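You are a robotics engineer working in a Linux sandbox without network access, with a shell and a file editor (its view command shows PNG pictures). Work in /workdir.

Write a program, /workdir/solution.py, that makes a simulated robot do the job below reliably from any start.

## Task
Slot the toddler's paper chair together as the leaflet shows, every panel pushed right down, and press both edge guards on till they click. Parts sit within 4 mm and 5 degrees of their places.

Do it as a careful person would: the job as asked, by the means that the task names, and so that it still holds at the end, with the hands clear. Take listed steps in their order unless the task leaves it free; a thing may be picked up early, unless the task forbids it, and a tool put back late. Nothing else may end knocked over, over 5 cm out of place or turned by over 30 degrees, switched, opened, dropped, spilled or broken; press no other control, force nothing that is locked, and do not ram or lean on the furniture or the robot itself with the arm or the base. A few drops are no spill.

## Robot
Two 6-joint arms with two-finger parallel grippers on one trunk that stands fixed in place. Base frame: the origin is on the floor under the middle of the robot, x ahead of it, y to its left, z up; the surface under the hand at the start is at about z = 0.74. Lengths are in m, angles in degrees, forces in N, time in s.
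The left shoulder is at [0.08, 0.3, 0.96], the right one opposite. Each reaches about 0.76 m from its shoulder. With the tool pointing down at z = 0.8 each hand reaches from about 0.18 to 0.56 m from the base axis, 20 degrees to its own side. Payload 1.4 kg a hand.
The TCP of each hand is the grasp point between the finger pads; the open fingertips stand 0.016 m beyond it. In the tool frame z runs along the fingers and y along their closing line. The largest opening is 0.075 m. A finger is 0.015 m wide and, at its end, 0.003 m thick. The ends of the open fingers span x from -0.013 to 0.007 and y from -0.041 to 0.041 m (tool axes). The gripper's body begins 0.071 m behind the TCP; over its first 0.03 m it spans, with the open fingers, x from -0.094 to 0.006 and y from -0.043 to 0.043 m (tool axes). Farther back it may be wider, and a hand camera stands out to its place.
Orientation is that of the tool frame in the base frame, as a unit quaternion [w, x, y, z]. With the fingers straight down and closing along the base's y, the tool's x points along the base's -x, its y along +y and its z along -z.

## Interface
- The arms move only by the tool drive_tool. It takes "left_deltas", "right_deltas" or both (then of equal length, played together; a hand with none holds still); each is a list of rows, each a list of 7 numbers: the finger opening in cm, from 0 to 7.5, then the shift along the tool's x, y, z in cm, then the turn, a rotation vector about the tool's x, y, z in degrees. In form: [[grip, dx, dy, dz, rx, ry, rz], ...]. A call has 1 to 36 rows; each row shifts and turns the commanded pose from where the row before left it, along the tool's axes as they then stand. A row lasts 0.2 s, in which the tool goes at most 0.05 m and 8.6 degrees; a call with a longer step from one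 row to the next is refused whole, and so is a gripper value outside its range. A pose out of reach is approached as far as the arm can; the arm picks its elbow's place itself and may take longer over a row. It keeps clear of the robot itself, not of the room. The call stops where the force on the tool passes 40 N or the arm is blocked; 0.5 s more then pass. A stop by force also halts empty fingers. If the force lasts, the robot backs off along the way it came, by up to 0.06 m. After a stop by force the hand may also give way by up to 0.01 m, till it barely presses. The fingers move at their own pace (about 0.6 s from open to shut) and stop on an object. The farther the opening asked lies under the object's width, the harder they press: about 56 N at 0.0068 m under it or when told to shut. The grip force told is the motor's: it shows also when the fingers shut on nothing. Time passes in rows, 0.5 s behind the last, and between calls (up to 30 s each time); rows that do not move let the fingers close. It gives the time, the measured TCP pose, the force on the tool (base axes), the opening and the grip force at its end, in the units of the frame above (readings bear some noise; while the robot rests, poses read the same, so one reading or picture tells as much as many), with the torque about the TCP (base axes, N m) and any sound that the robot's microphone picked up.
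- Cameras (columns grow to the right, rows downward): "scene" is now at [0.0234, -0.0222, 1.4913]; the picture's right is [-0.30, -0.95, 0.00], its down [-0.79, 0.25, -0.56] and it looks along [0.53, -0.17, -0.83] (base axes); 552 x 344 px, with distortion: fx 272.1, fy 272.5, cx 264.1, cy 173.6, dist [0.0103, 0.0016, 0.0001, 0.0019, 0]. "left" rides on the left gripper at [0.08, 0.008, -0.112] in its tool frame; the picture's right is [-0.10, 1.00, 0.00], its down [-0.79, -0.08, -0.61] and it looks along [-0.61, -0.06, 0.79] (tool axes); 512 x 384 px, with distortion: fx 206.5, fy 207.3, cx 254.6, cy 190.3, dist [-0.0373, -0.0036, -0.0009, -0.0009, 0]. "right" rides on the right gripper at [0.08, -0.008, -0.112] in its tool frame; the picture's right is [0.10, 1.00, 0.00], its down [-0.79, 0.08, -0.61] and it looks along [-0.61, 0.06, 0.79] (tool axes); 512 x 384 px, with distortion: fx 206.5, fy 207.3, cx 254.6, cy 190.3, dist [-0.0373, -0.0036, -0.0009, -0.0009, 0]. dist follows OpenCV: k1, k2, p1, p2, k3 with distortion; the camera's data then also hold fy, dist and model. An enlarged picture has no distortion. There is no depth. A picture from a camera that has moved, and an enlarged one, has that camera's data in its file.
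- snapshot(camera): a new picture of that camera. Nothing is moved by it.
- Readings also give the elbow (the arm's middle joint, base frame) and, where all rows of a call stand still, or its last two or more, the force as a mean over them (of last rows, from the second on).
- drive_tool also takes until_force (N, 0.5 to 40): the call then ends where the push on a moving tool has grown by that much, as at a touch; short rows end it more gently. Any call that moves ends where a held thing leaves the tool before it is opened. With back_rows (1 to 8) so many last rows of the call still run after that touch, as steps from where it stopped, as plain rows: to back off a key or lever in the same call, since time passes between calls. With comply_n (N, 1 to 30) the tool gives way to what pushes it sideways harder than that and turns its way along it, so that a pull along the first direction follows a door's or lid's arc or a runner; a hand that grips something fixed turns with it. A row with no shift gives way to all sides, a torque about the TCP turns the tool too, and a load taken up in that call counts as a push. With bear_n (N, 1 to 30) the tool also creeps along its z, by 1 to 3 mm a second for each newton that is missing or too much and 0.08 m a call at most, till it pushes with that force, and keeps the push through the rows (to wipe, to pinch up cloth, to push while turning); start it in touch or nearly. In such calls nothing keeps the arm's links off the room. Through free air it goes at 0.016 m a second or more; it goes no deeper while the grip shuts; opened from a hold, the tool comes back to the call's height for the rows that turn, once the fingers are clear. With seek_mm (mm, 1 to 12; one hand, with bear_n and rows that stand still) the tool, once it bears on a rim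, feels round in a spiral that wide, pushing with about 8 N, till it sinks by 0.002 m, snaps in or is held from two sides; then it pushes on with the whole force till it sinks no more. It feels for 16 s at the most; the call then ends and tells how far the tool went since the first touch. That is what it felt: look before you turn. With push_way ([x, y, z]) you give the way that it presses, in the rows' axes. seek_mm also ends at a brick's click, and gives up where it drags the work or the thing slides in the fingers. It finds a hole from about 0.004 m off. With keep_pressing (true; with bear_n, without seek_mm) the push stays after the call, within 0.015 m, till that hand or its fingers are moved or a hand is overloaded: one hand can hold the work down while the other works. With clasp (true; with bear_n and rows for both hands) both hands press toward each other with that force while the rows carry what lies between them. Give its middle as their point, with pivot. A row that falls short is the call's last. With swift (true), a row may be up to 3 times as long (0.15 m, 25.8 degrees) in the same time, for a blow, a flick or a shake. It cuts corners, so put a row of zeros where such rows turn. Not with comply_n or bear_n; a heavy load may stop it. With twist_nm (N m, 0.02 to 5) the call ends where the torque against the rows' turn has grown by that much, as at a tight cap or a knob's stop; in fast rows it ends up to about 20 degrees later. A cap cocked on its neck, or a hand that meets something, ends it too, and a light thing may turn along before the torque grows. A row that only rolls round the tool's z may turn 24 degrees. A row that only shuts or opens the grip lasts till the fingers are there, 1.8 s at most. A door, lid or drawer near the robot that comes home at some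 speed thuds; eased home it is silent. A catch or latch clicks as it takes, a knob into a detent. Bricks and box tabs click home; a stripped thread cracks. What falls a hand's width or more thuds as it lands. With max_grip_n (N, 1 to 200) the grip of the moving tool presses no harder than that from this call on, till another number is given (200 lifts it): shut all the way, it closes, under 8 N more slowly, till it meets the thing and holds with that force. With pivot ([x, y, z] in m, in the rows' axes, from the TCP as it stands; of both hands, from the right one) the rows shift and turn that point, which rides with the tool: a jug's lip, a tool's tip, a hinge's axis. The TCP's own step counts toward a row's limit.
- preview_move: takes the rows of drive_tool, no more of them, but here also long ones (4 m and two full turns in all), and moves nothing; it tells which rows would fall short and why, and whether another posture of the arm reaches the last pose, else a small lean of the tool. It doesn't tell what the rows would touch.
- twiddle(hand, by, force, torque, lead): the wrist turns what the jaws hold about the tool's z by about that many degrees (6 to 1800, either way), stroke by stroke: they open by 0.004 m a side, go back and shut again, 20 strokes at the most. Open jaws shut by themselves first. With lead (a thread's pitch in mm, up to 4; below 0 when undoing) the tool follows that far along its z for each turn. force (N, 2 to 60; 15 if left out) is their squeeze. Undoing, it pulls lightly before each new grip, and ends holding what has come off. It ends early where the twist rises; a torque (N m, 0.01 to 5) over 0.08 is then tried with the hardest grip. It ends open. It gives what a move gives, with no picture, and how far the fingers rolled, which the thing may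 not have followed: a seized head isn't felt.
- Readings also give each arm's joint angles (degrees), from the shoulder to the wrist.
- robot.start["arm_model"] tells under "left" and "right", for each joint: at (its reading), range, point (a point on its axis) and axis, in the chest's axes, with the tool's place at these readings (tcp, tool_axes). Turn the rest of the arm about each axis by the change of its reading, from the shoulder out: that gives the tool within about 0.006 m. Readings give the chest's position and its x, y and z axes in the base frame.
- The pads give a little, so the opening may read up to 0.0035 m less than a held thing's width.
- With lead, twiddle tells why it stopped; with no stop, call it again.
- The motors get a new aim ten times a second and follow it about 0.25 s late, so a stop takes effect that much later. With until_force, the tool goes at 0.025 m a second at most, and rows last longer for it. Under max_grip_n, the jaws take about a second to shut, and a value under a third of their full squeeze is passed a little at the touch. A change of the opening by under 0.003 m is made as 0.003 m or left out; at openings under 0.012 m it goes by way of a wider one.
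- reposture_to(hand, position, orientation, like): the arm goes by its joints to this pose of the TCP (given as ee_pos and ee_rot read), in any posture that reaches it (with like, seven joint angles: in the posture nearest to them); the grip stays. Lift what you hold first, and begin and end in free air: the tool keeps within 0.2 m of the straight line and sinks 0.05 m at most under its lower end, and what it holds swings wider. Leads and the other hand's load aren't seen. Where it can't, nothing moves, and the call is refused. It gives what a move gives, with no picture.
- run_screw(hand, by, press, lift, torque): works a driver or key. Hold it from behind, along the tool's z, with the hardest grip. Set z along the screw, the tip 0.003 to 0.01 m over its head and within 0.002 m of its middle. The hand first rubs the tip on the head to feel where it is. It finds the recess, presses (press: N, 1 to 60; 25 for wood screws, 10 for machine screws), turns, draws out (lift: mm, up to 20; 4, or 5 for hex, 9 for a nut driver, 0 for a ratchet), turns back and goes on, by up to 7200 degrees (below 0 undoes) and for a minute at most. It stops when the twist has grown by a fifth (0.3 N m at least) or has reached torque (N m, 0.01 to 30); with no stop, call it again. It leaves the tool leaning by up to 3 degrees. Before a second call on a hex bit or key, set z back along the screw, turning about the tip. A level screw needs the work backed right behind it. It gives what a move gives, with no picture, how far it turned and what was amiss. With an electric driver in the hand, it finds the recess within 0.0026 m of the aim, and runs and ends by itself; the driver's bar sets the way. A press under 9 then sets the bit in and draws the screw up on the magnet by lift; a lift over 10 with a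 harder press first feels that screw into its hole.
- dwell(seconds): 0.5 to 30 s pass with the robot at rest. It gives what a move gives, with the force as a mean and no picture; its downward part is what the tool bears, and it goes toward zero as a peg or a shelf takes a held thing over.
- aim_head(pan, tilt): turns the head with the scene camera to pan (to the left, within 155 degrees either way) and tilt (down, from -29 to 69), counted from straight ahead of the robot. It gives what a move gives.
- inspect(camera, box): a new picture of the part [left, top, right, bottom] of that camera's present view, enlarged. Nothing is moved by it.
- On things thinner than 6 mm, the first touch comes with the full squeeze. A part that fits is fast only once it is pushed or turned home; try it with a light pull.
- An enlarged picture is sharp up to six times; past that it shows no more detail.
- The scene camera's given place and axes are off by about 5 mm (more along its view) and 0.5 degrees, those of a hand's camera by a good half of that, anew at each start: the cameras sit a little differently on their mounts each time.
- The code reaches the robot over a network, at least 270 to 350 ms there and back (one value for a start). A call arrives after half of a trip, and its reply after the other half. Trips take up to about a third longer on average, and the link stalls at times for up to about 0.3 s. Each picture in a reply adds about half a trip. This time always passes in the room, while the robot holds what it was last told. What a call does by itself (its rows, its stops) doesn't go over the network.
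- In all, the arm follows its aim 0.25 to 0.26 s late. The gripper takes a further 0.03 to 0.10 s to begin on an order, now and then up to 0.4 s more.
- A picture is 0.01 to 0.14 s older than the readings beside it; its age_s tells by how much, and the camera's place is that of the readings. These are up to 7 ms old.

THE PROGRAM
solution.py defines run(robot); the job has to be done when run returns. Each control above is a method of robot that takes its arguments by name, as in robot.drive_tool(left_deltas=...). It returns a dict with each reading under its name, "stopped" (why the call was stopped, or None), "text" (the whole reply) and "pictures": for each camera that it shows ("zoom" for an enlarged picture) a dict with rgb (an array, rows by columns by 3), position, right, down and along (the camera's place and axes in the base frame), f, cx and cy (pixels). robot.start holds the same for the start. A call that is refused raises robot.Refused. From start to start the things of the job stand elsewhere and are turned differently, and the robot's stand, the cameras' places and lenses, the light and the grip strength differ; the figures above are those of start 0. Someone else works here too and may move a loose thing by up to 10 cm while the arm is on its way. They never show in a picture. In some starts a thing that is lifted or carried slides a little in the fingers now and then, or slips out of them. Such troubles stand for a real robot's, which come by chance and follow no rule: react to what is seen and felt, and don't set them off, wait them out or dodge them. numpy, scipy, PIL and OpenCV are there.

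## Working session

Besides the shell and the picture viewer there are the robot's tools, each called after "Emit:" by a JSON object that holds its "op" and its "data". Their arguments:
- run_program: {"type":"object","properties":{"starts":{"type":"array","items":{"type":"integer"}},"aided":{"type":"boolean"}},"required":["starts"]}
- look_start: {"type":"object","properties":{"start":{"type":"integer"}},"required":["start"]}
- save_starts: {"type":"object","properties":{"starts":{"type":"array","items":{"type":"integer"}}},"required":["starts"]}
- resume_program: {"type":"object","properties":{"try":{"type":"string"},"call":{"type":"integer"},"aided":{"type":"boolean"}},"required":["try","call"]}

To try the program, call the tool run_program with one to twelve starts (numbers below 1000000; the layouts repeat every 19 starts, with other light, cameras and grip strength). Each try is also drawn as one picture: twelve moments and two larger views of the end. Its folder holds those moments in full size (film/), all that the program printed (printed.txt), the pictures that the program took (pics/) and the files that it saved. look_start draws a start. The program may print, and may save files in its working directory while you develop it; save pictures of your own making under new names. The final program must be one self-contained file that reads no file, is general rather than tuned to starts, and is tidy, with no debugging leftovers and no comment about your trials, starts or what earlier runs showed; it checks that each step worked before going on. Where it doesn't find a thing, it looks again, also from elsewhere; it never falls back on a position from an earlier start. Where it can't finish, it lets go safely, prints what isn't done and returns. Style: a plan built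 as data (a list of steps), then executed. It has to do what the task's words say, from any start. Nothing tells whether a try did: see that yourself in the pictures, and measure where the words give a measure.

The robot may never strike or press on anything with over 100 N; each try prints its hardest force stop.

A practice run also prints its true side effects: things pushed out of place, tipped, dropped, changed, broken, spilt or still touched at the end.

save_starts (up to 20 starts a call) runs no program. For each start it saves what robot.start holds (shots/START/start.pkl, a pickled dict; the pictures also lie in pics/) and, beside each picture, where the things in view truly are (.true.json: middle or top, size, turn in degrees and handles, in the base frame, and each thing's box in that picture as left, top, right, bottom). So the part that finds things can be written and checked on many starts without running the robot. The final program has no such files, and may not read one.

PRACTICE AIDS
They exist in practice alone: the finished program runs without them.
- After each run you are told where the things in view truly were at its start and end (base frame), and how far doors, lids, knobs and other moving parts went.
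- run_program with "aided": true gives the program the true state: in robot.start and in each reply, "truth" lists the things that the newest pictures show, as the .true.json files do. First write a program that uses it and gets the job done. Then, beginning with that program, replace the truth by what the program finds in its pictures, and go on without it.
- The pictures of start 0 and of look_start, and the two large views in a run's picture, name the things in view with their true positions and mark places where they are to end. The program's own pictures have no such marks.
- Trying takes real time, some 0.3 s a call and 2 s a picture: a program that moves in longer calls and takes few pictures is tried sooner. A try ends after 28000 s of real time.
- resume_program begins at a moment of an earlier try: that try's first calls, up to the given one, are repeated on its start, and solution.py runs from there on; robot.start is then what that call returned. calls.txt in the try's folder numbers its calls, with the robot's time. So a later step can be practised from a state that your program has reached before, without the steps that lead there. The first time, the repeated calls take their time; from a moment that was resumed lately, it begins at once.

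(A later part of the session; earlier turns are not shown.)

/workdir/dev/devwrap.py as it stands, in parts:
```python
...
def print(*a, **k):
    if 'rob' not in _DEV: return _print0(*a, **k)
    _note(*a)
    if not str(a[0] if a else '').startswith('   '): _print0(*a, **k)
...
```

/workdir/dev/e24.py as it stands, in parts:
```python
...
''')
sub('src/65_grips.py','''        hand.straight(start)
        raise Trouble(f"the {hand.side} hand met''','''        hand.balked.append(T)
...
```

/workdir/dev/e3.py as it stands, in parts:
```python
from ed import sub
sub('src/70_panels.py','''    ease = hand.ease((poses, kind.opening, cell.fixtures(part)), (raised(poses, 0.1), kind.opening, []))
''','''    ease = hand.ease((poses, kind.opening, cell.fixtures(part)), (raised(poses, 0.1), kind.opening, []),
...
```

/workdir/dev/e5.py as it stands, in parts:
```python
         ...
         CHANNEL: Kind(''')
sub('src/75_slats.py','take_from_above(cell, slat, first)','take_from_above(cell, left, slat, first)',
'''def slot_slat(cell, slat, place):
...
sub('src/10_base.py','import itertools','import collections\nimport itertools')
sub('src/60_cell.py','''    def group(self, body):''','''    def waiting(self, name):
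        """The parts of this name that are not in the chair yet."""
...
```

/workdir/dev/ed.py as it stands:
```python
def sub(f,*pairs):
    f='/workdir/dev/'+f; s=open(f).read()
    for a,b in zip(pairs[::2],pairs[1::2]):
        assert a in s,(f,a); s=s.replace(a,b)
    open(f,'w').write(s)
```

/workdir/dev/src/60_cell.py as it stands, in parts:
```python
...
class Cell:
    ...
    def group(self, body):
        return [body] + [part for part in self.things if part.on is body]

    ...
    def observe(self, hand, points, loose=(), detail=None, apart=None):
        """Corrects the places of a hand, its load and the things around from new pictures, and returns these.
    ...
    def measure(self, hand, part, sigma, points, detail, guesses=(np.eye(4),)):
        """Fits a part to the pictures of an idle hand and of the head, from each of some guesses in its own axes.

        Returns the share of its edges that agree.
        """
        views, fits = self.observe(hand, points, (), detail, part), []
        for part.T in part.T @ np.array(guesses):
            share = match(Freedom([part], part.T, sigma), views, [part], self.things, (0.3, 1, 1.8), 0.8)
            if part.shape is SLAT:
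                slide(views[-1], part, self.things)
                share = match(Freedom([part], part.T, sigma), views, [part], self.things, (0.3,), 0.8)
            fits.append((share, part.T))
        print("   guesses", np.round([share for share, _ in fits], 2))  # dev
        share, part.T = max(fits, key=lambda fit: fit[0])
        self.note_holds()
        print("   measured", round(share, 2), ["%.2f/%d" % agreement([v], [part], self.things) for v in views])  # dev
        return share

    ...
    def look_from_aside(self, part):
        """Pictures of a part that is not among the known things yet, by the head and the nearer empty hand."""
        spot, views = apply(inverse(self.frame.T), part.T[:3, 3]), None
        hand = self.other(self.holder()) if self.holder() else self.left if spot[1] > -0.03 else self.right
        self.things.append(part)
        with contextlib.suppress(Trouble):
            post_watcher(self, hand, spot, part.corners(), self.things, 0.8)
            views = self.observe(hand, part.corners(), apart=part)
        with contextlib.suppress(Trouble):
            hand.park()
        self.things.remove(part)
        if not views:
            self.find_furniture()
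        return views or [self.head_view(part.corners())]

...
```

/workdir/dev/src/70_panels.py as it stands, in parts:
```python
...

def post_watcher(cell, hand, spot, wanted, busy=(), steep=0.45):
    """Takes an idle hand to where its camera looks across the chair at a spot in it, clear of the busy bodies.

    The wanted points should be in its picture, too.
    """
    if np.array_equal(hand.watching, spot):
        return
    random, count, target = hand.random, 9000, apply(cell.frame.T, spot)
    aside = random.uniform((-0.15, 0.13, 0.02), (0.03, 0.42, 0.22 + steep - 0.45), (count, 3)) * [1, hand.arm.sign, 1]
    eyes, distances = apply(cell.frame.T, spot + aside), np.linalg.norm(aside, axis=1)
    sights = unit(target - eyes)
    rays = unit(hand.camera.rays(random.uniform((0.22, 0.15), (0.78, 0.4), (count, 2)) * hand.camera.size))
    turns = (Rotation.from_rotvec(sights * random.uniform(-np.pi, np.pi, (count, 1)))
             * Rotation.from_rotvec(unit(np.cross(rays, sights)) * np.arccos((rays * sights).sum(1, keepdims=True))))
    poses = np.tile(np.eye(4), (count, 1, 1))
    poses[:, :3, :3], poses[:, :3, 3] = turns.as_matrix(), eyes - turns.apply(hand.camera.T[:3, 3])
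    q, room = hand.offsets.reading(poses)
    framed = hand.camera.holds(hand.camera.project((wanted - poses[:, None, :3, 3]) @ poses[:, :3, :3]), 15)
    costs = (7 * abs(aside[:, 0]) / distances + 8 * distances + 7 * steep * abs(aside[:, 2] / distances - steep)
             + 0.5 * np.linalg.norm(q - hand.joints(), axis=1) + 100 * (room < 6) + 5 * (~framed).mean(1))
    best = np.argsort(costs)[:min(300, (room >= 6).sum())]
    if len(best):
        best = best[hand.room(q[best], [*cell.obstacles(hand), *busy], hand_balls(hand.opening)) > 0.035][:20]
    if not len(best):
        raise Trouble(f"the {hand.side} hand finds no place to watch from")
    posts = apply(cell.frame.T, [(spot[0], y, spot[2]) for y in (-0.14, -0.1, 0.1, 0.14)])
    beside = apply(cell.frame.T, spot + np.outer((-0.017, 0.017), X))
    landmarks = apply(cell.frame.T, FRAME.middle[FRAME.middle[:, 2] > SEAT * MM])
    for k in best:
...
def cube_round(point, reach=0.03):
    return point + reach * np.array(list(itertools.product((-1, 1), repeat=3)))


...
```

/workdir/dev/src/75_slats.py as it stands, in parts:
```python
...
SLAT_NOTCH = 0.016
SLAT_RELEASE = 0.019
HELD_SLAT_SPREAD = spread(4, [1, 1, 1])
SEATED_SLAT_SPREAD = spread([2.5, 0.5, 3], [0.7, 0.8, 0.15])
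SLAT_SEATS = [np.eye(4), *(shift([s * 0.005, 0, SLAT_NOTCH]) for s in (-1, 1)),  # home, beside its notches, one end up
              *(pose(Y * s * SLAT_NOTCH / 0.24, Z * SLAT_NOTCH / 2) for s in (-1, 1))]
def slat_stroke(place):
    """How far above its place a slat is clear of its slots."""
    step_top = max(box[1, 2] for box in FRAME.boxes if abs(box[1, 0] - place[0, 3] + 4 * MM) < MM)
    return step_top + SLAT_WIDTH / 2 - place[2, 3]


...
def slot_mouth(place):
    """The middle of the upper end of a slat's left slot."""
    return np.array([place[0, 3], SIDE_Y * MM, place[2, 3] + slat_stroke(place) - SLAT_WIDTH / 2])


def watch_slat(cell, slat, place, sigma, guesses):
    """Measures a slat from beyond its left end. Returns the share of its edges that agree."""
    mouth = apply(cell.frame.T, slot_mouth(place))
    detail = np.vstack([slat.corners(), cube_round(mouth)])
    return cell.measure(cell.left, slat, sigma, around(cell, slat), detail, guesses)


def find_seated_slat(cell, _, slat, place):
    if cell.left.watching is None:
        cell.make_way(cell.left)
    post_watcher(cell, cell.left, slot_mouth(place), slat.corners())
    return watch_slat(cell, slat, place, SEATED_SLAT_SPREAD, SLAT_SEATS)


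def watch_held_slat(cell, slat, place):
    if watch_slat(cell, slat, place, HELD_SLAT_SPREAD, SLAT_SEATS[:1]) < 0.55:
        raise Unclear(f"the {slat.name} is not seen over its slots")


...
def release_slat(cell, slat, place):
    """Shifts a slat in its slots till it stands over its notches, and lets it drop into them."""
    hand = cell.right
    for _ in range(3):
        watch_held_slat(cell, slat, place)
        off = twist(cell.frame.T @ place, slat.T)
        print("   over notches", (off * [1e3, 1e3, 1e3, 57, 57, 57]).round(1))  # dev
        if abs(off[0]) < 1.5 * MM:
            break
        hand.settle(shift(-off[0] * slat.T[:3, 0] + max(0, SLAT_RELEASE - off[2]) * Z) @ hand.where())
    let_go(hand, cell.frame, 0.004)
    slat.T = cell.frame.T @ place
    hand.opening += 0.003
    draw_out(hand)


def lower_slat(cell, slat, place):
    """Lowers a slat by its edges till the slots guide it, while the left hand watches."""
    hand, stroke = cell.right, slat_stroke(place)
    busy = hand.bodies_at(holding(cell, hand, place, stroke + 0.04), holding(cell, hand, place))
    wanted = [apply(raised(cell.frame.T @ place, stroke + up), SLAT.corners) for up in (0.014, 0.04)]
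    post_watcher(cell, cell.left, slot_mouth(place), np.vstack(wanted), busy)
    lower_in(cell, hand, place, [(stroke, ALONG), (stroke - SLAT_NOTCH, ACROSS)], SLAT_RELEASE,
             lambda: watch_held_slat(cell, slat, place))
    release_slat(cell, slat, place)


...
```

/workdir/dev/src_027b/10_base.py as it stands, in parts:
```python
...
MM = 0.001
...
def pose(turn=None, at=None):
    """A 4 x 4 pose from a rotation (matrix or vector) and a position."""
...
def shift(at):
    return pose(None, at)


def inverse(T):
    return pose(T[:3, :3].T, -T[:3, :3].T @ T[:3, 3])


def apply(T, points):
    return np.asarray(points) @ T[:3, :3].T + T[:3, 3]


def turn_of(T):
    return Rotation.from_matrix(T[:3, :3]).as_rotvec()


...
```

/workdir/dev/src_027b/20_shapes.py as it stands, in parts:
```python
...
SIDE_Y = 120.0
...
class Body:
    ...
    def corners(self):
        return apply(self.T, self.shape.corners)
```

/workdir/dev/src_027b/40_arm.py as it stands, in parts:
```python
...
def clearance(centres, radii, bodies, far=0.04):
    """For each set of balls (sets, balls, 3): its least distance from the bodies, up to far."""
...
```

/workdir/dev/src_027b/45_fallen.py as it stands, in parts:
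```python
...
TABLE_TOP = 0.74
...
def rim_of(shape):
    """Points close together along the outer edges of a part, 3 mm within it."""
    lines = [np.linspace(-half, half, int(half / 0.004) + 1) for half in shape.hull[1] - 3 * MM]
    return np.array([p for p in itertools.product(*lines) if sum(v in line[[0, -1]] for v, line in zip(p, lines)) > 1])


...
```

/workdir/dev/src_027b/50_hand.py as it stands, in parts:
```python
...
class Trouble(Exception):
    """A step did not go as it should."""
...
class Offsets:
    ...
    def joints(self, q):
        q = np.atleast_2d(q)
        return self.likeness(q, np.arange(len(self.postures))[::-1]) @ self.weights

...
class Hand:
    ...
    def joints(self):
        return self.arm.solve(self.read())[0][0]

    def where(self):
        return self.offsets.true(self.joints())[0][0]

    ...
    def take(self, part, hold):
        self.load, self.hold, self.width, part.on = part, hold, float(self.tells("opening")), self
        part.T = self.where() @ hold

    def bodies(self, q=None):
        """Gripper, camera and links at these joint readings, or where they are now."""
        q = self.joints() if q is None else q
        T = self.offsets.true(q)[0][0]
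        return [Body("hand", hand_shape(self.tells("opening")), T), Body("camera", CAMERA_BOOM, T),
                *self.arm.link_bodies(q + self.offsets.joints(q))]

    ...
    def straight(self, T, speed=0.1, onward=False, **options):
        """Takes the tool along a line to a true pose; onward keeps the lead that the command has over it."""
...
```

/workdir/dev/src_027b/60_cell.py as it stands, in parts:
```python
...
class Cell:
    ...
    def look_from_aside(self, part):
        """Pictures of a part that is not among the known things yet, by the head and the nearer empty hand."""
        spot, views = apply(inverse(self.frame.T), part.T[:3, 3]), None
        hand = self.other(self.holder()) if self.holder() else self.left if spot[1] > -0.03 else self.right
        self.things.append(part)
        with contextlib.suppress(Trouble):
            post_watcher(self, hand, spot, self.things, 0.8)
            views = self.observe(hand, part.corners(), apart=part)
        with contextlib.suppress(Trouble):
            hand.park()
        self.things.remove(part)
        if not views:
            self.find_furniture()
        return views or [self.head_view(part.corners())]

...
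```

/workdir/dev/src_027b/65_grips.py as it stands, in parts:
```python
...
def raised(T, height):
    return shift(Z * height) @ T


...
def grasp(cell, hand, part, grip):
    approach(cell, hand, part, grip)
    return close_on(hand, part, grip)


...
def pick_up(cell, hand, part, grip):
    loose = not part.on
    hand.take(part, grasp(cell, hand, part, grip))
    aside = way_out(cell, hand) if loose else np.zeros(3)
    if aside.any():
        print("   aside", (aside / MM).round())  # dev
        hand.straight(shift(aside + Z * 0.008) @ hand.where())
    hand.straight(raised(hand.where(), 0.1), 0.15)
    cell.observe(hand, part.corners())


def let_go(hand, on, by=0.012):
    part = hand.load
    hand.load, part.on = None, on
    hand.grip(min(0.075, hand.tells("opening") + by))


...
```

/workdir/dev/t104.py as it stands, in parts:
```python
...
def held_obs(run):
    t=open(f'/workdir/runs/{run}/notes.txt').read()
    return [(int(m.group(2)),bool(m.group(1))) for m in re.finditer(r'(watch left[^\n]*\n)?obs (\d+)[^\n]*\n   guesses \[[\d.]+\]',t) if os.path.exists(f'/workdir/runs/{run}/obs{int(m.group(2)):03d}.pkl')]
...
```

View /workdir/pics/m.png

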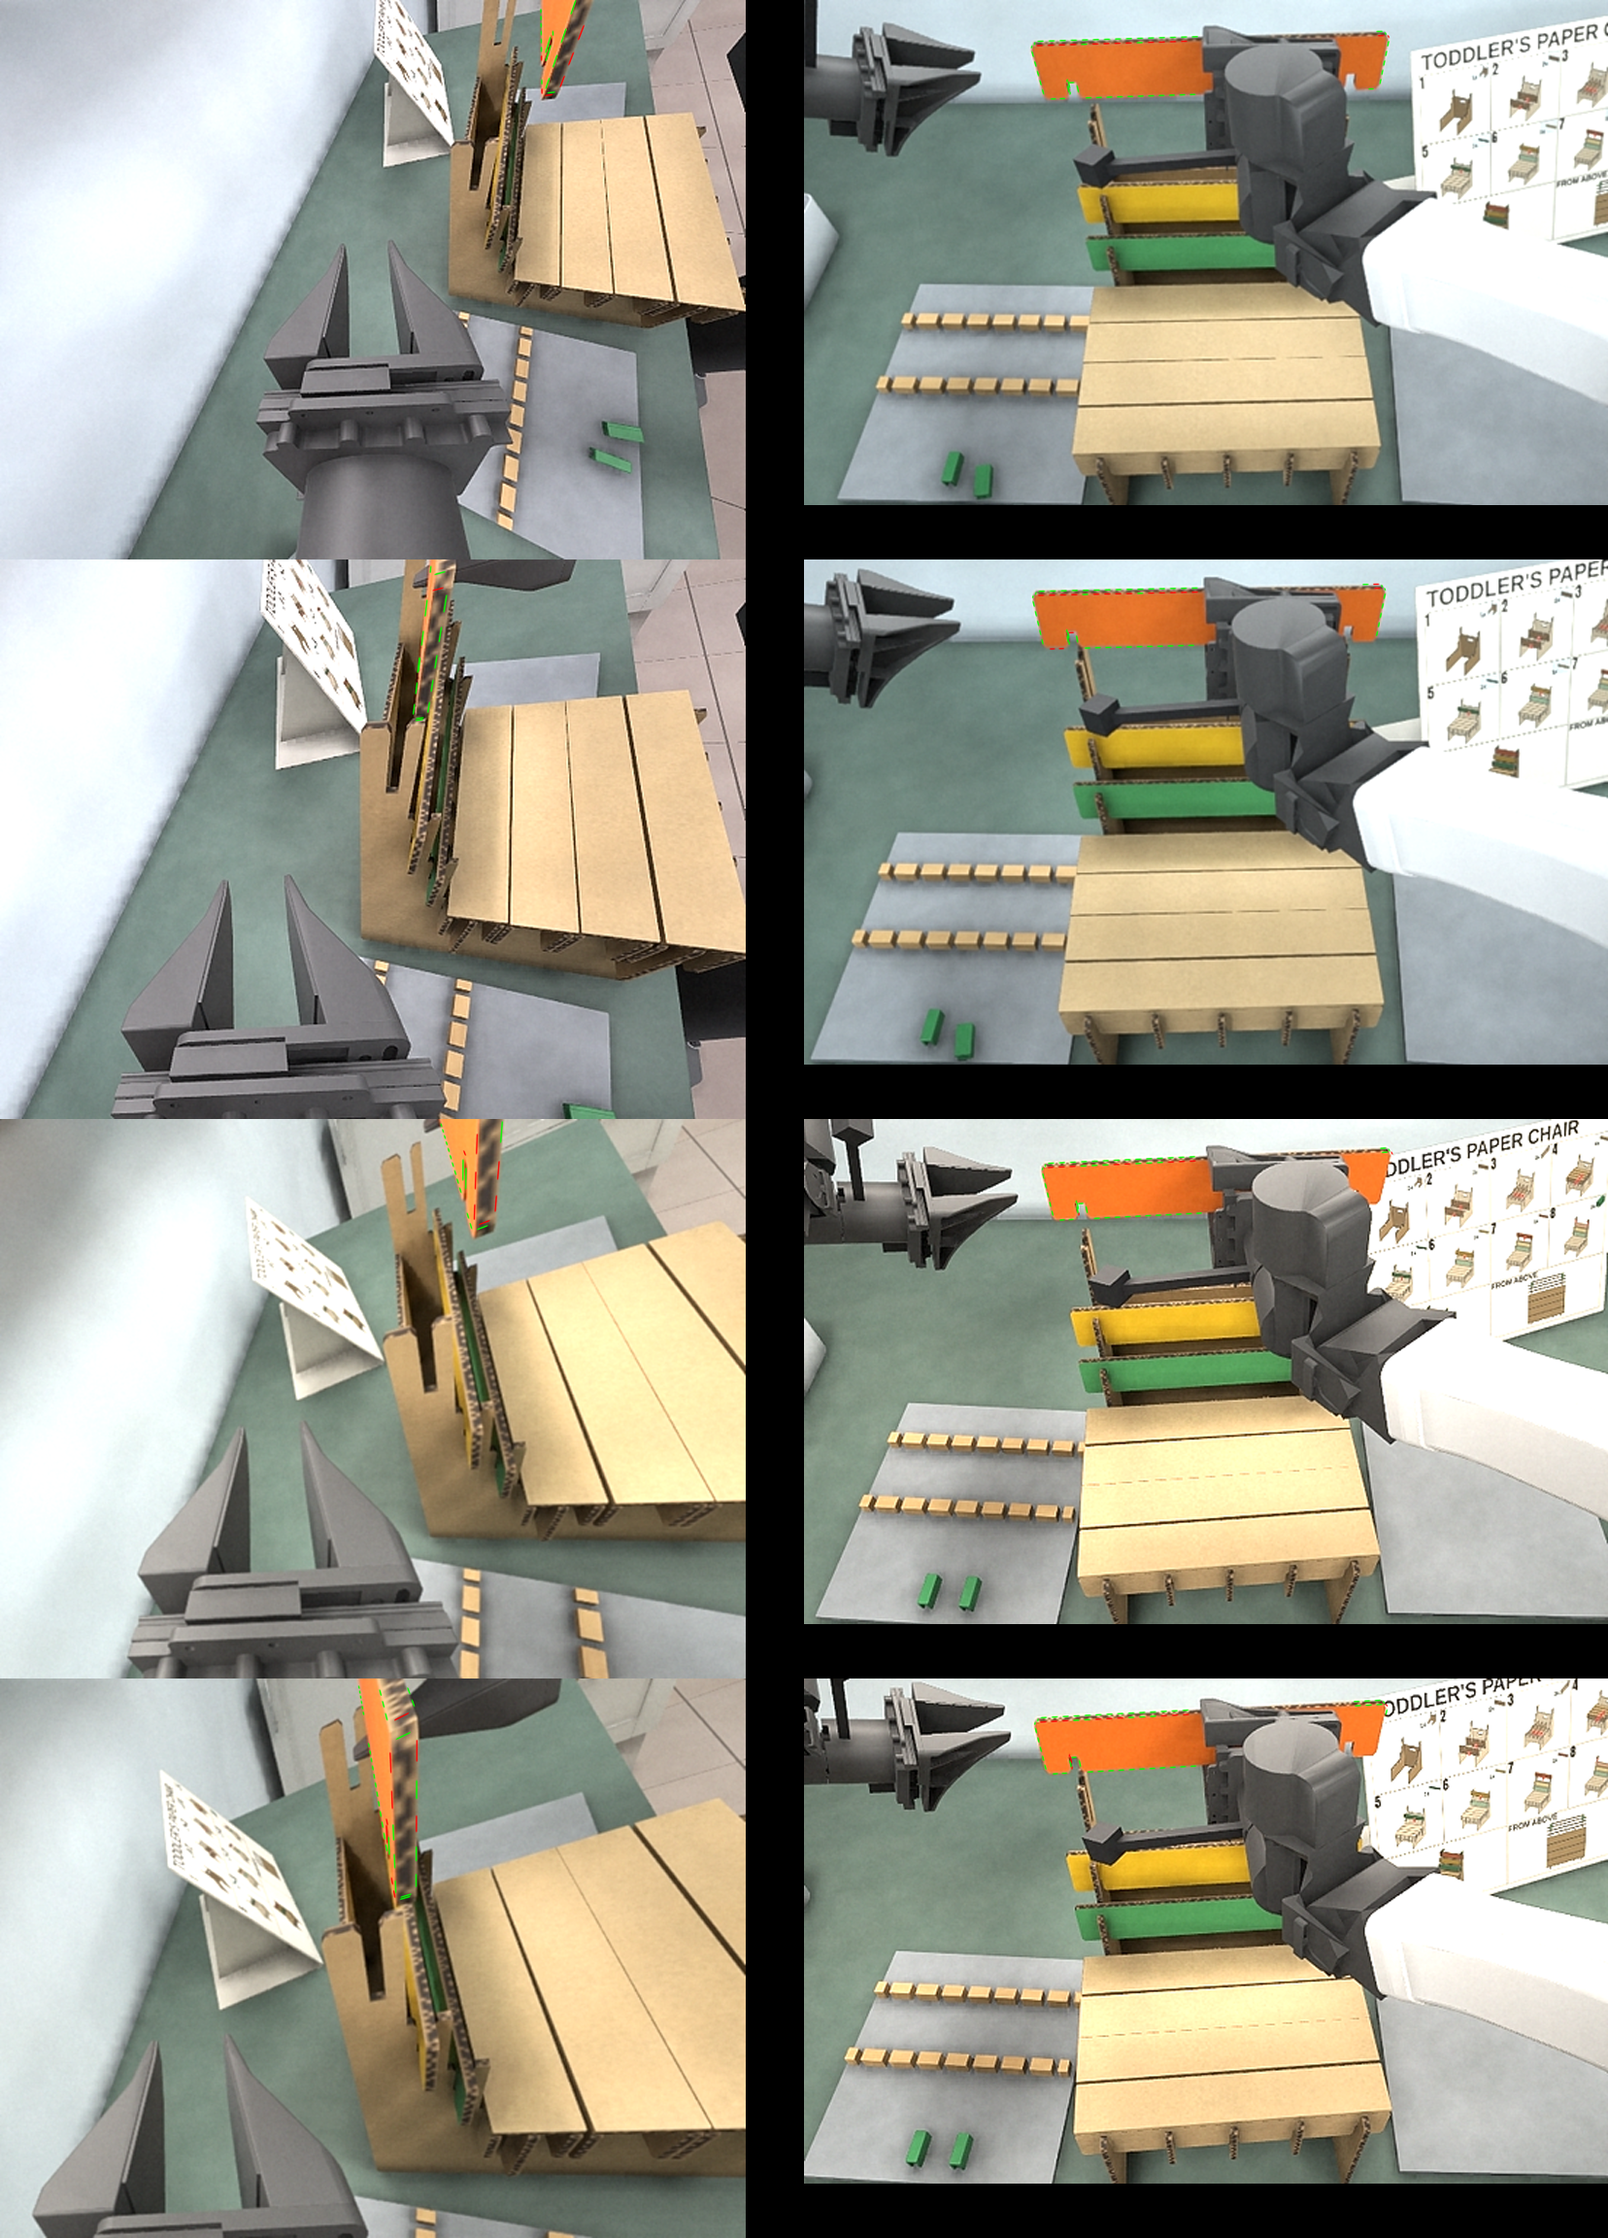

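```bash
cd /workdir/dev; sed -n 60,364p src/80_guards.py
```

```text
    leans are the angles (degrees) to try by which one end of it may be propped up.
    """
    outline = view.project(apply(spot, np.array(list(itertools.product((-25, 25), (-14, 14), (0, 19)))) * MM))
    mask = cv2.fillConvexPoly(np.zeros(view.size[::-1]), cv2.convexHull(outline.astype(np.int32)), 1)
    pixels = np.argwhere(mask)[:, ::-1]
    pixels, eye = pixels[::len(pixels) // 4000 + 1], view.T[:3, 3]
    others = [body for body in cell.things + view.covers if body.on or body.shape is not GUARD]
    pixels = pixels[~hidden(view.on_level(pixels, spot[2, 3] + 0.017), eye, others)]
    red, tone, _ = view.tones[pixels[:, 1], pixels[:, 0]].T
    green, rays = np.clip((tone - red - 0.2) / 0.15, 0, 1), view.rays(pixels)

    def merit(T):
        faces = guard_faces(T, eye, rays)
        means = np.bincount(faces, green * tone, 7) / (np.bincount(faces, green, 7) + 1e-6)
        means[4:] = means[4:].clip(None, means[1:4].max() - 0.4)
        alike = np.exp(-((tone - means[faces]) / 0.3) ** 2)
        return (green * (faces > 0) * alike).sum() / (np.maximum(green, faces > 0).sum() + 1e-6)

    def grounded(T):
        return raised(T, spot[2, 3] - bottom_of(T))

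    fits = []
    for rest, swing, lean in itertools.product(RESTS, (-15, 15), leans):
        T = spot @ pose(Z * swing * DEG) @ pose(Y * lean * DEG)
        best, ways = merit(grounded(T @ rest)), [0, 1, 3, 4, 5] if lean else [0, 1, 5]
        for size in (3, 3, 3, 1.5, 1.5, 1.5, 0.7, 0.7, 0.3):
            for step in np.vstack([np.diag(spread(size, 3 * size))[ways] * sign for sign in (1, -1)]):
                value = merit(grounded(moved(T, step) @ rest))
                if value > best:
                    best, T = value, moved(T, step)
        T = grounded(T @ rest)
        fits.append((best + 4 * np.clip(seam_lead(view, T), -0.03, 0) - 0.05 * bool(lean), T))
    print("   fits", np.round([max(a[0], b[0]) for a, b in zip(fits[::2], fits[1::2])], 2))  # dev
    return max(fits, key=lambda fit: fit[0])


def spot_of(cell, view, patch):
    """The place and direction of a small long patch, on what it lies on."""
    floor = floor_under(cell, view, patch)
    points = view.on_level(patch, floor + 0.01)[:, :2]
    along = np.linalg.eigh(np.cov(points.T))[1][:, 1]
    return pose(Z * np.arctan2(along[1], along[0]), [*points.mean(0), floor])


def note_guards(cell, view, enlarged, leans=(0,)):
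    """Adds the guards that a view shows to the known things. enlarged gives a closer view of some points."""
    for patch in green_spots(cell, view)[:4]:
        if cell.missing("guard") > 0:
            close = enlarged(view.on_level(patch, TABLE_TOP))
            for spot in [spot_of(cell, close, patch) for patch in green_spots(cell, close)[:2]]:
                merit, T = fit_guard(cell, close, spot, leans)
                print("   guard", round(merit, 2), T[:3, 3].round(3), round(heading(T) / DEG), T[2, :3].round(1))  # dev
                if merit > 0.72:
                    cell.things.append(Body("guard", GUARD, T, "green"))


def find_guards(cell):
    """Finds the loose guards: at the stand's front, farther round, and where the chair hides them from the head."""
    cell.things = [b for b in cell.things if b.on or b.shape is not GUARD]
    for body, x, half in ((cell.stand, -0.1, 0.13), (cell.frame, 0, 0.25), (cell.stand, 0, 0.28), (cell.frame, 0, 0.6)):
        if cell.missing("guard") > 0:
            square = apply(body.T, list(itertools.product((x - half, x + half), (-half, half), [0])))
            note_guards(cell, cell.head_view(square), cell.head_view)
    for x, hand in itertools.product((0.15, -0.03), cell.hands):
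        if all(b.on for b in cell.things if b.shape is GUARD):
            with contextlib.suppress(Trouble):
                post_watcher(cell, hand, np.array([x, hand.arm.sign * 0.14, 0.02]), steep=0.8)
                view = cell.observe(hand, cell.frame.corners())[0]
                note_guards(cell, view, functools.partial(cell.hand_view, hand), (0, -25, 25))
            hand.park()
    return cell.waiting("guard")


@functools.cache
def guard_grips():
    """Grips from all round on a guard: by its sides, by its ends, and by its top and feet."""
    ways = (np.eye(4), 0.013, 0), (pose(Z * np.pi / 2), 0.036, 0.2), (pose(X * np.pi / 2), 0.017, 0.4)
    return [Grip(way @ backed(top_grip([0, 0, 0], tilt * DEG, spin * DEG), 0.011), Z, width, width + 0.024, 200, cost)
            for (way, width, cost), spin, tilt in itertools.product(ways, (0, 180), range(-180, 180, 10))]


def clear_of(floor, poses, gap=1.5 * MM):
    """Tool poses raised where the fingers would come closer to a floor than gap."""
    poses = np.array(poses).reshape(-1, 4, 4)
    poses[:, 2, 3] += (floor + gap - carried(poses, FINGER_OUTLINE)[..., 2].min(1)).clip(0, 0.008)
    return poses


def bottom_of(T):
    return apply(T, GUARD.corners)[:, 2].min()


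def at_guard(guard, grip, height=0.0):
    return raised(clear_of(bottom_of(guard.T), raised(guard.T @ grip.T, -0.002))[0], height)


def snug_grip(cell, hand, guard, grip):
    """A grip, shifted or narrowed as far as that keeps the fingers off what is round a guard, with its added cost."""
    misses = np.array(list(itertools.product((-2.5, 2.5), (-2.5, 2.5), (0, 6, 14, 30, 45)))) * MM
    options = []
    for aside, narrower in itertools.product((0, -3, 3, -6, 6), (0, 11)):
        option = grip._replace(T=grip.T @ shift(X * aside * MM), opening=grip.opening - narrower * MM)
        T, balls = at_guard(guard, option), hand_balls(option.opening)
        gap = clearance(apply(T, balls[:, :3]) + misses[:, None], balls[:, 3], cell.fixtures(guard), 0.0).min()
        balked = sum(np.linalg.norm(twist(T, other) * [1, 1, 1, 0.05, 0.05, 0.05]) < 0.03 for other in hand.balked)
        options.append(option._replace(cost=abs(aside) / 15 + narrower / 20 - gap / MM + 3 * balked))
        if not gap:
            break
    return min(options, key=lambda option: option.cost)


def guard_costs(cell, guard, rests, grips, slack=0):
    """What it costs each hand to hold a guard with each grip in each of some rests; slack (mm) lets it brush things."""
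    poses = np.array([clear_of(bottom_of(T), tool_poses(T, grips)) for T in rests])
    openings, extras = np.array([(grip.opening, grip.cost) for grip in grips]).T
    obstacles, eases = cell.fixtures(guard), np.zeros((2, len(rests), len(grips)))
    for (h, hand), opening in itertools.product(enumerate(cell.hands), set(openings)):
        some = (openings == opening) & (abs(poses[..., 2, 1]) < 0.5)
        eases[h][some] = hand.ease((raised(poses[some], 0.035), opening, []), (poses[some], opening, obstacles),
                                   slack=slack)
    return np.where(eases > 2, 6 / eases.clip(2, 9) + extras, np.inf)


def press_cost(hand, T):
    """How badly a hand presses down at a tool pose: by how far its wrist gives, and how soon a joint's range ends."""
    q = hand.offsets.reading(T)[0][0]
    give = twist(*hand.arm.forward([q, hand.leaning(q, -10 * Z)])[0])[:3]
    share = hand.in_range(np.linspace(q, hand.leaning(q, -CLICK_FORCES[-1] * Z), 30)).mean()
    return 25 * np.linalg.norm(give) + 30 * (1 - share)


def first_grips(cell, guard, grips):
    """For each hand and grip: what it costs to pick a guard up where it lies, and the grip as it is best made there."""
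    costs, snug = np.minimum(*(guard_costs(cell, guard, [guard.T], grips, slack)[:, 0] + slack / 2
                               for slack in (0, 14))), {}
    for h, g in zip(*np.nonzero(np.isfinite(costs))):
        snug[h, g] = snug_grip(cell, cell.hands[h], guard, grips[g])
        costs[h, g] += snug[h, g].cost
    return costs, snug


def plan_guard_move(cell, guard, place):
    """The next move on the easiest way of a guard to its post: hand, grip, and where to set it down.

    It may have to be stood on the seat and taken anew, to turn it over or to reach the post.
    """
    grips = guard_grips()
    spots = [(x, y) for x in (-115, -60) for y in (-90, -30, 30, 90)]
    rests = [cell.frame.T @ place @ way for way in (np.eye(4), HALF_TURN)]
    rests += [cell.frame.T @ in_chair(x, y, SEAT_TOP, yaw) @ rest
              for (x, y), yaw, rest in itertools.product(spots, range(0, 360, 20), RESTS)
              if (x < -100 and rest is not RESTS[3]) or yaw % 60 == 0]
    costs = guard_costs(cell, guard, rests, grips)
    for h, post, g in zip(*np.nonzero(np.isfinite(costs[:, :2]))):
        costs[h, post, g] += press_cost(cell.hands[h], rests[post] @ grips[g].T)
    onward = costs + np.where(np.arange(len(rests)) < 2, 0, np.inf)[:, None]
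    for _ in range(3):
        to_go = (costs + onward.min(1, keepdims=True) + 1).min((0, 2))
        onward[:, 2:] = (costs + to_go[:, None])[:, 2:]
    if guard.on:
        h, g = cell.hands.index(guard.on), np.argmax([np.trace((guard.on.hold @ grip.T)[:3, :3]) for grip in grips])
        firsts, snug = np.zeros((2, len(grips))), {}
        onward[:, :2] += 9  # after a mishap a new grip is safer
    else:
        firsts, snug = first_grips(cell, guard, grips)
        h, g = np.unravel_index((firsts + onward.min(1)).argmin(), firsts.shape)
    rest = onward[h, :, g].argmin()
    if not np.isfinite(firsts[h, g] + onward[h, rest, g]):
        raise Trouble("no way is found to bring a guard to its post")
    return cell.hands[h], snug.get((h, g)), inverse(cell.frame.T) @ rests[rest]


def look_at_guard(cell, hand, guard):
    """Looks at a guard that lies before a hand or is held in it; a held one shows too little of itself to be judged."""
    middle = guard.T[:3, 3]
    if hand.load:
        cell.observe(hand, cube_round(middle, 0.08), (), cube_round(middle))
    else:
        look(cell, hand, cube_round(middle, 0.08), [(guard, LYING_SPREAD)], cube_round(middle))


def take_guard(cell, hand, guard, grip):
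    hand.travel(at_guard(guard, grip, 0.04), grip.opening)
    close_in(hand, lambda: at_guard(guard, grip, 0.028), lambda: look_at_guard(cell, hand, guard), 4 * MM)
    reach_for(hand, guard, at_guard(guard, grip))
    hand.take(guard, close_on(hand, guard, grip))
    hand.straight(raised(hand.where(), 0.04))


def set_guard_down(cell, hand, guard, rest):
    def at_rest(height=0.0):
        return raised(clear_of(bottom_of(cell.frame.T @ rest), cell.frame.T @ rest @ inverse(hand.hold))[0], height)

    hand.travel(at_rest(0.035))
    with contextlib.suppress(Unclear):
        close_in(hand, lambda: at_rest(0.02), lambda: look_at_guard(cell, hand, guard), 6 * MM)
    hand.straight(at_rest(-0.002), until_force=8)
    let_go(hand, None, 0.02)
    hand.straight(raised(hand.where(), 0.035))


def watch_guard(cell, watcher, guard):
    middle = guard.T[:3, 3]
    if cell.measure(watcher, guard, SIDEWAYS_SPREAD, cube_round(middle, 0.08), cube_round(middle, 0.04)) < 0.45:
        raise Unclear("the guard is not seen over its post")


def press_guard(cell, hand, guard, place):
    """Sets the held guard on its post while the other hand watches, and pushes ever harder till it clicks."""
    watcher = cell.other(hand)

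    def above(height):
        return holding(cell, hand, place, height)

    def look_anew():
        look_at_guard(cell, hand, guard)
        watch_guard(cell, watcher, guard)

    def set_on():
        lower_in(cell, hand, place, [(GUARD_DEPTH, ACROSS)], 0.001, look_anew, 1.5 * MM)

    def centre():
        for within in (1.8, 1.8, 2.2, 3):
            watch_guard(cell, watcher, guard)
            tell("on")  # dev
            along, _, up = twist(cell.frame.T @ place, guard.T)[:3]
            if abs(along) < within * MM and up < 0.007:
                return
            if abs(along) > 0.007:
                hand.rise(0.03)
                set_on()
            else:
                for height in (0.006, 0.005, 0):
                    hand.straight(above(height), onward=True)
        raise Trouble("the guard does not sit on its post")

    def level():
        """Lets the guard settle on its post between loosened fingers, and takes it again."""
        along, across = twist(cell.frame.T @ place, guard.T)[:2]
        let_go(hand, None, 0.008)
        guard.T = cell.frame.T @ place @ shift([along, across, 0.002])
        hand.take(guard, close_on(hand, guard, hand.last_grip))

    def tell(*what):  # dev
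        print("   press", *what, (twist(cell.frame.T @ place, guard.T) * [1e3, 1e3, 1e3, 57, 57, 57]).round(1), hand.tells("contact_force"))  # dev

    post_watcher(cell, watcher, place[:3, 3], hand.bodies_at(above(0.06), above(0)))
    set_on()
    for force in CLICK_FORCES:
        centre()
        if force > CLICK_FORCES[0]:
            level()
            centre()
        before = hand.where()
        tell(force)  # dev
        hand.push(force * cell.frame.T[:3, :3] @ [-0.05, -0.07 * np.sign(place[1, 3]), -1])
        hand.settle(before)
    raise Trouble("the guard does not click")


def click_guard_on(cell, hand, guard, place):
    """Presses the held guard on, and lets go as soon as it clicks. If it does not, it is lifted off again."""
    with contextlib.suppress(Clicked):
        try:
            press_guard(cell, hand, guard, place)
        except Trouble:
            hand.rise(0.03)
            raise
    hand.straight(holding(cell, hand, place))
    hand.settle(holding(cell, hand, place), 2.5 * MM)
    let_go(hand, cell.frame, 0.02)
    guard.T = cell.frame.T @ place
    hand.rise(0.035)


def choose_guard(cell, place):
    """The guard in a hand, or else the nearest one that can be brought to a post; and its next move."""
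    if cell.holder():
        return cell.holder().load, plan_guard_move(cell, cell.holder().load, place)
    for hand in cell.hands:
        hand.park()
    cell.find_furniture()
    for guard in sorted(find_guards(cell), key=lambda guard: np.linalg.norm((guard.T - cell.frame.T @ place)[1:3, 3])):
        with contextlib.suppress(Trouble):
            return guard, plan_guard_move(cell, guard, place)
    raise Trouble("no guard can be brought to its post")


def put_guard_on(cell, _, place):
    """Brings a guard to a post, by way of the seat where need be, and presses it on."""
    for _ in range(6):
        if cell.placed("guard", place):
            return
        guard, (hand, grip, rest) = choose_guard(cell, place)
        print("   move", hand.side, grip and (grip.width, grip.T[:3, 2].round(2), round(grip.cost, 1)), rest[:3, 3].round(3), round(heading(rest) / DEG), rest[2, :3].round())  # dev
        if not hand.load:
            take_guard(cell, hand, guard, grip)
        if rest[2, 3] > 0.3:
            click_guard_on(cell, hand, guard, rest)
        else:
            set_guard_down(cell, hand, guard, rest)
    raise Trouble("the guard does not get to its post")
```

```bash
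cd /workdir/dev; python3 - <<'E'
from ed import sub
sub('src/70_panels.py',
'''def post_watcher(cell, hand, spot, wanted, busy=(), steep=0.45):
    """Takes an idle hand to where its camera looks across the chair at a spot in it, clear of the busy bodies.

    The wanted points should be in its picture, too.
    """''','''def post_watcher(cell, hand, spot, busy=(), steep=0.45, wanted=None):
    """Takes an idle hand to where its camera looks across the chair at a spot in it, clear of the busy bodies.

    The wanted points should be in its picture, too.
    """''',
'''    random, count, target = hand.random, 9000, apply(cell.frame.T, spot)
''','''    random, count, target = hand.random, 9000, apply(cell.frame.T, spot)
    wanted = cube_round(target) if wanted is None else wanted
''',
'''    costs = (7 * abs(aside[:, 0]) / distances + 8 * distances + 7 * steep * abs(aside[:, 2] / distances - steep)
             + 0.5 * np.linalg.norm(q - hand.joints(), axis=1) + 100 * (room < 6) + 5 * (~framed).mean(1))
''','''    costs = (7 * abs(aside[:, 0] + 0.008) / distances + 7 * steep * abs(aside[:, 2] / distances - steep) + 8 * distances
             + 0.5 * np.linalg.norm(q - hand.joints(), axis=1) + 100 * (room < 6) + 5 * (~framed).mean(1))
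''')
sub('src/60_cell.py','post_watcher(self, hand, spot, part.corners(), self.things, 0.8)','post_watcher(self, hand, spot, self.things, 0.8)',
'''            fits.append((share, part.T))
        print("   guesses"''','''            fits.append((share, part.T))
            if share > 0.85:
                break
        print("   guesses"''')
sub('src/75_slats.py',
'''    post_watcher(cell, cell.left, slot_mouth(place), slat.corners())
''','''    post_watcher(cell, cell.left, slot_mouth(place), wanted=slat.corners())
''',
'''    post_watcher(cell, cell.left, slot_mouth(place), np.vstack(wanted), busy)
''','''    post_watcher(cell, cell.left, slot_mouth(place), busy, wanted=np.vstack(wanted))
''',
'''SEATED_SLAT_SPREAD =''','''HELD_SLAT_GUESSES = [shift(np.array([0, y, z]) * MM) for y, z in ((0, 0), (-12, 0), (-12, 8), (12, -4))]
SEATED_SLAT_SPREAD =''',
'''    if watch_slat(cell, slat, place, HELD_SLAT_SPREAD, SLAT_SEATS[:1]) < 0.55:
''','''    guesses = [inverse(pose(slat.T[:3, :3])) @ pose(turn_of(cell.frame.T @ place)) @ g @ inverse(pose(turn_of(cell.frame.T @ place))) @ pose(slat.T[:3, :3]) for g in HELD_SLAT_GUESSES]
    if watch_slat(cell, slat, place, HELD_SLAT_SPREAD, HELD_SLAT_GUESSES) < 0.55:
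''',
'''    guesses = [inverse(pose(slat.T[:3, :3])) @ pose(turn_of(cell.frame.T @ place)) @ g @ inverse(pose(turn_of(cell.frame.T @ place))) @ pose(slat.T[:3, :3]) for g in HELD_SLAT_GUESSES]
''','',
'''        if abs(off[0]) < 1.5 * MM:
            break
''','''        across, high = abs(off[1:3]) + SIDE_Y * MM * abs(off[[5, 4]])  # at the worse slot
        if across > 0.006 or high > 0.2 * SLAT_RELEASE + 0.8 * (slat_stroke(place) - SLAT_NOTCH):
            raise Trouble(f"the {slat.name} is not in both of its slots")
        if abs(off[0]) < 1.5 * MM:
            break
''')
sub('src/65_grips.py',
'''    loose = not part.on
    hand.take(part, grasp(cell, hand, part, grip))
''','''    """Takes a part and lifts it. One that was caught in the chair and takes it along is put down again."""
    loose = not part.on
    caught = loose and clearance(apply(part.T, rim_of(part.shape))[None], 0, cell.group(cell.frame))[0] < 0.006
    hand.take(part, grasp(cell, hand, part, grip))
''',
'''    hand.straight(raised(hand.where(), 0.1), 0.15)
    cell.observe(hand, part.corners())
''','''    low = hand.where()
    hand.straight(raised(low, 0.1), 0.15)
    try:
        cell.observe(hand, part.corners())
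    except Unclear:
        if caught:
            hand.straight(low, until_force=12)
            let_go(hand, None)
        raise
''')
E
grep -n "def clearance" -A28 src/40_arm.py
```

```text
126:def clearance(centres, radii, bodies, far=0.04):
127-    """For each set of balls (sets, balls, 3): its least distance from the bodies, up to far."""
128-    least = np.full(len(centres), far)
129-    low, high = centres.min((0, 1)) - radii.max() - far, centres.max((0, 1)) + radii.max() + far
130-    for body in bodies:
131-        corners = body.corners()
132-        if (corners.min(0) > high).any() or (corners.max(0) < low).any():
133-            continue
134-        local = apply(inverse(body.T), centres)
135-        hull = body.shape.hull
136-        sets, balls = np.nonzero((np.maximum(hull[0] - local, local - hull[1]).max(2) < radii + far))
137-        if len(sets):
138-            near = local[sets, balls][:, None]
139-            outside = np.maximum(body.shape.boxes[:, 0] - near, near - body.shape.boxes[:, 1])
140-            apart = np.linalg.norm(outside.clip(0), axis=2) + outside.max(2).clip(None, 0)
141-            np.minimum.at(least, sets, apart.min(1) - radii[balls])
142-    return least
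143-
144-
145-def overlap(body, others):
146-    """The share of a body that lies within the outer bounds of others."""
147-    points = apply(body.T, body.shape.inside)
148-    return sum(np.mean(((local > other.shape.hull[0]) & (local < other.shape.hull[1])).all(1))
149-               for other in others for local in [apply(inverse(other.T), points)])
150-
151-
152-def carried(T, balls):
153-    """Where balls that ride on the tool are at each of its poses."""
154-    return balls[:, :3] @ T[:, :3, :3].transpose(0, 2, 1) + T[:, None, :3, 3]
```

```bash
cd /workdir/dev; python3 - <<'E'
from ed import sub
sub('src/65_grips.py',
'''    caught = loose and clearance(apply(part.T, rim_of(part.shape))[None], 0, cell.group(cell.frame))[0] < 0.006
''','''    rim = apply(part.T, rim_of(part.shape))
    caught = loose and part.T[2, 3] > TABLE_TOP + 0.1 and clearance(rim[None], np.zeros(len(rim)), [cell.frame]) < 0.006
''')
E
cd ../runs; grep -n -B4 -E "not where it was|does not show|cannot reach|no clear way" 029_start2*/notes.txt 024*/notes.txt | cut -c1-210 | sed 's/_start//; s/notes.txt//'
```

```text
029208/-360-obs 708 r hand -11.1 -18.0 1.4 0.1 -0.2 -0.1 | hold 0.6 1.4 -0.8 0.5 -4.2 -0.1 | all 0.75/1436 0.84/266 part 0.94/70 0.76/49 | fr -0.0 0.0 
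029208/-361-obs 711 l hand 3.6 -1.3 -0.3 0.2 -0.2 -0.8 | hold  | all 0.72/438 0.87/362 part 0.52/84 0.91/46 | fr -0.2 0.0 
029208/-362-   guesses [0.76]
029208/-363-   measured 0.76 ['0.63/38', '0.67/46', '0.96/46']
029208/:364:guard: the right arm cannot reach there
--
029210/-47-   lowered 48 [ 0.7 -0.8 51.6 -0.  -0.1  0.1]
029210/-48-   lowered 31 [ 0.2  1.8 33.6  0.3 -0.5  0.3]
029210/-49-   lowered -1 [ 2.8 -0.   2.1  0.4 -0.4 -0.4]
029210/-50-obs 107 l hand 0.0 0.0 0.0 0.0 0.0 0.0 | hold  | all 0.37/302 0.54/884 part 0.00/0 0.00/0 | fr -5.2 4.6 
029210/:51:rear bar: the frame is not where it was
--
024152/-251-obs 512 l hand -1.2 4.3 0.4 0.1 -0.5 0.3 | hold -0.2 -0.1 0.2 -0.1 0.1 0.0 | all 0.84/694 0.91/343 part 0.82/34 0.00/0 | fr 0.0 0.0 0
024152/-252-obs 515 r hand 1.0 -3.3 2.8 0.1 -0.2 -0.1 | hold  | all 0.89/228 0.86/175 part 0.93/56 0.00/0 | fr -0.1 -0.1
024152/-253-obs 519 r hand 0.1 -0.6 0.9 0.0 0.1 0.1 | hold  | all 0.92/279 0.84/122 part 0.96/55 0.00/0 | fr -0.1 -0.2
024152/-254-   watch left [ -3. 189.  98.] [  12.   -2.   95.   33.   33. -105.] 0.2 20
024152/:255:red slat: the right arm finds no clear way
--
024169/-160-   #### 10 channel
024169/-161-   grip right 8 -30 35 0
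024169/-162-obs 318 r hand 1.3 0.1 -0.1 -0.0 0.1 0.3 | hold  | all 0.94/131 0.96/166 part 1.00/58 0.97/150 | fr -0.6 0.7 
024169/-163-obs 322 r hand -1.3 0.1 -0.9 0.0 -0.2 -0.2 | hold  | all 0.70/118 0.12/160 part 0.48/60 0.03/144 | fr -0.3 0.3 
024169/:164:channel: the channel is not where it was
--
024170/-286-obs 561 r hand -6.2 5.4 -3.9 0.3 0.0 -0.0 | hold  | all 0.72/1345 0.87/302 part 0.84/83 0.00/0 | fr -0.2 -0.3
024170/-287-obs 566 r hand -0.2 0.8 -0.4 0.0 0.0 -0.0 | hold  | all 0.66/1283 0.87/294 part 0.79/61 0.00/0 | fr 0.0 0.0 -
024170/-288-   watch left [  0. 257. 130.] [ 24.  24.  45.  55.  50. -85.] 6.2 20
024170/-289-obs 577 r hand -3.9 0.4 -9.7 -1.0 0.2 -0.1 | hold 0.5 -0.4 -1.1 -0.2 -0.4 -0.0 | all 0.87/114 0.79/178 part 0.17/48 0.00/0 | fr 0.2 0.6 -
024170/:290:guard: the guard is not where it was
--
024170/-331-obs 663 l hand -1.4 -1.3 1.7 1.3 -0.1 -0.5 | hold  | all 0.82/1051 0.90/254 part 0.86/96 0.00/0 | fr -0.6 -0.8
024170/-332-obs 667 l hand -1.8 0.9 -0.3 -0.4 -0.2 -0.3 | hold  | all 0.81/936 0.91/257 part 0.85/91 0.00/0 | fr 0.3 0.2 -
024170/-333-   watch right [  -7. -301.   46.] [ 15.  19.  73.  12.  32. -40.] 4.1 20
024170/-334-obs 676 l hand 0.5 -5.3 -0.5 1.3 0.6 0.1 | hold -1.7 -0.0 -2.9 -0.1 -0.6 0.1 | all 0.79/199 0.79/208 part 0.30/61 0.00/0 | fr 0.0 0.3 0
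024170/:335:guard: the guard is not where it was
```

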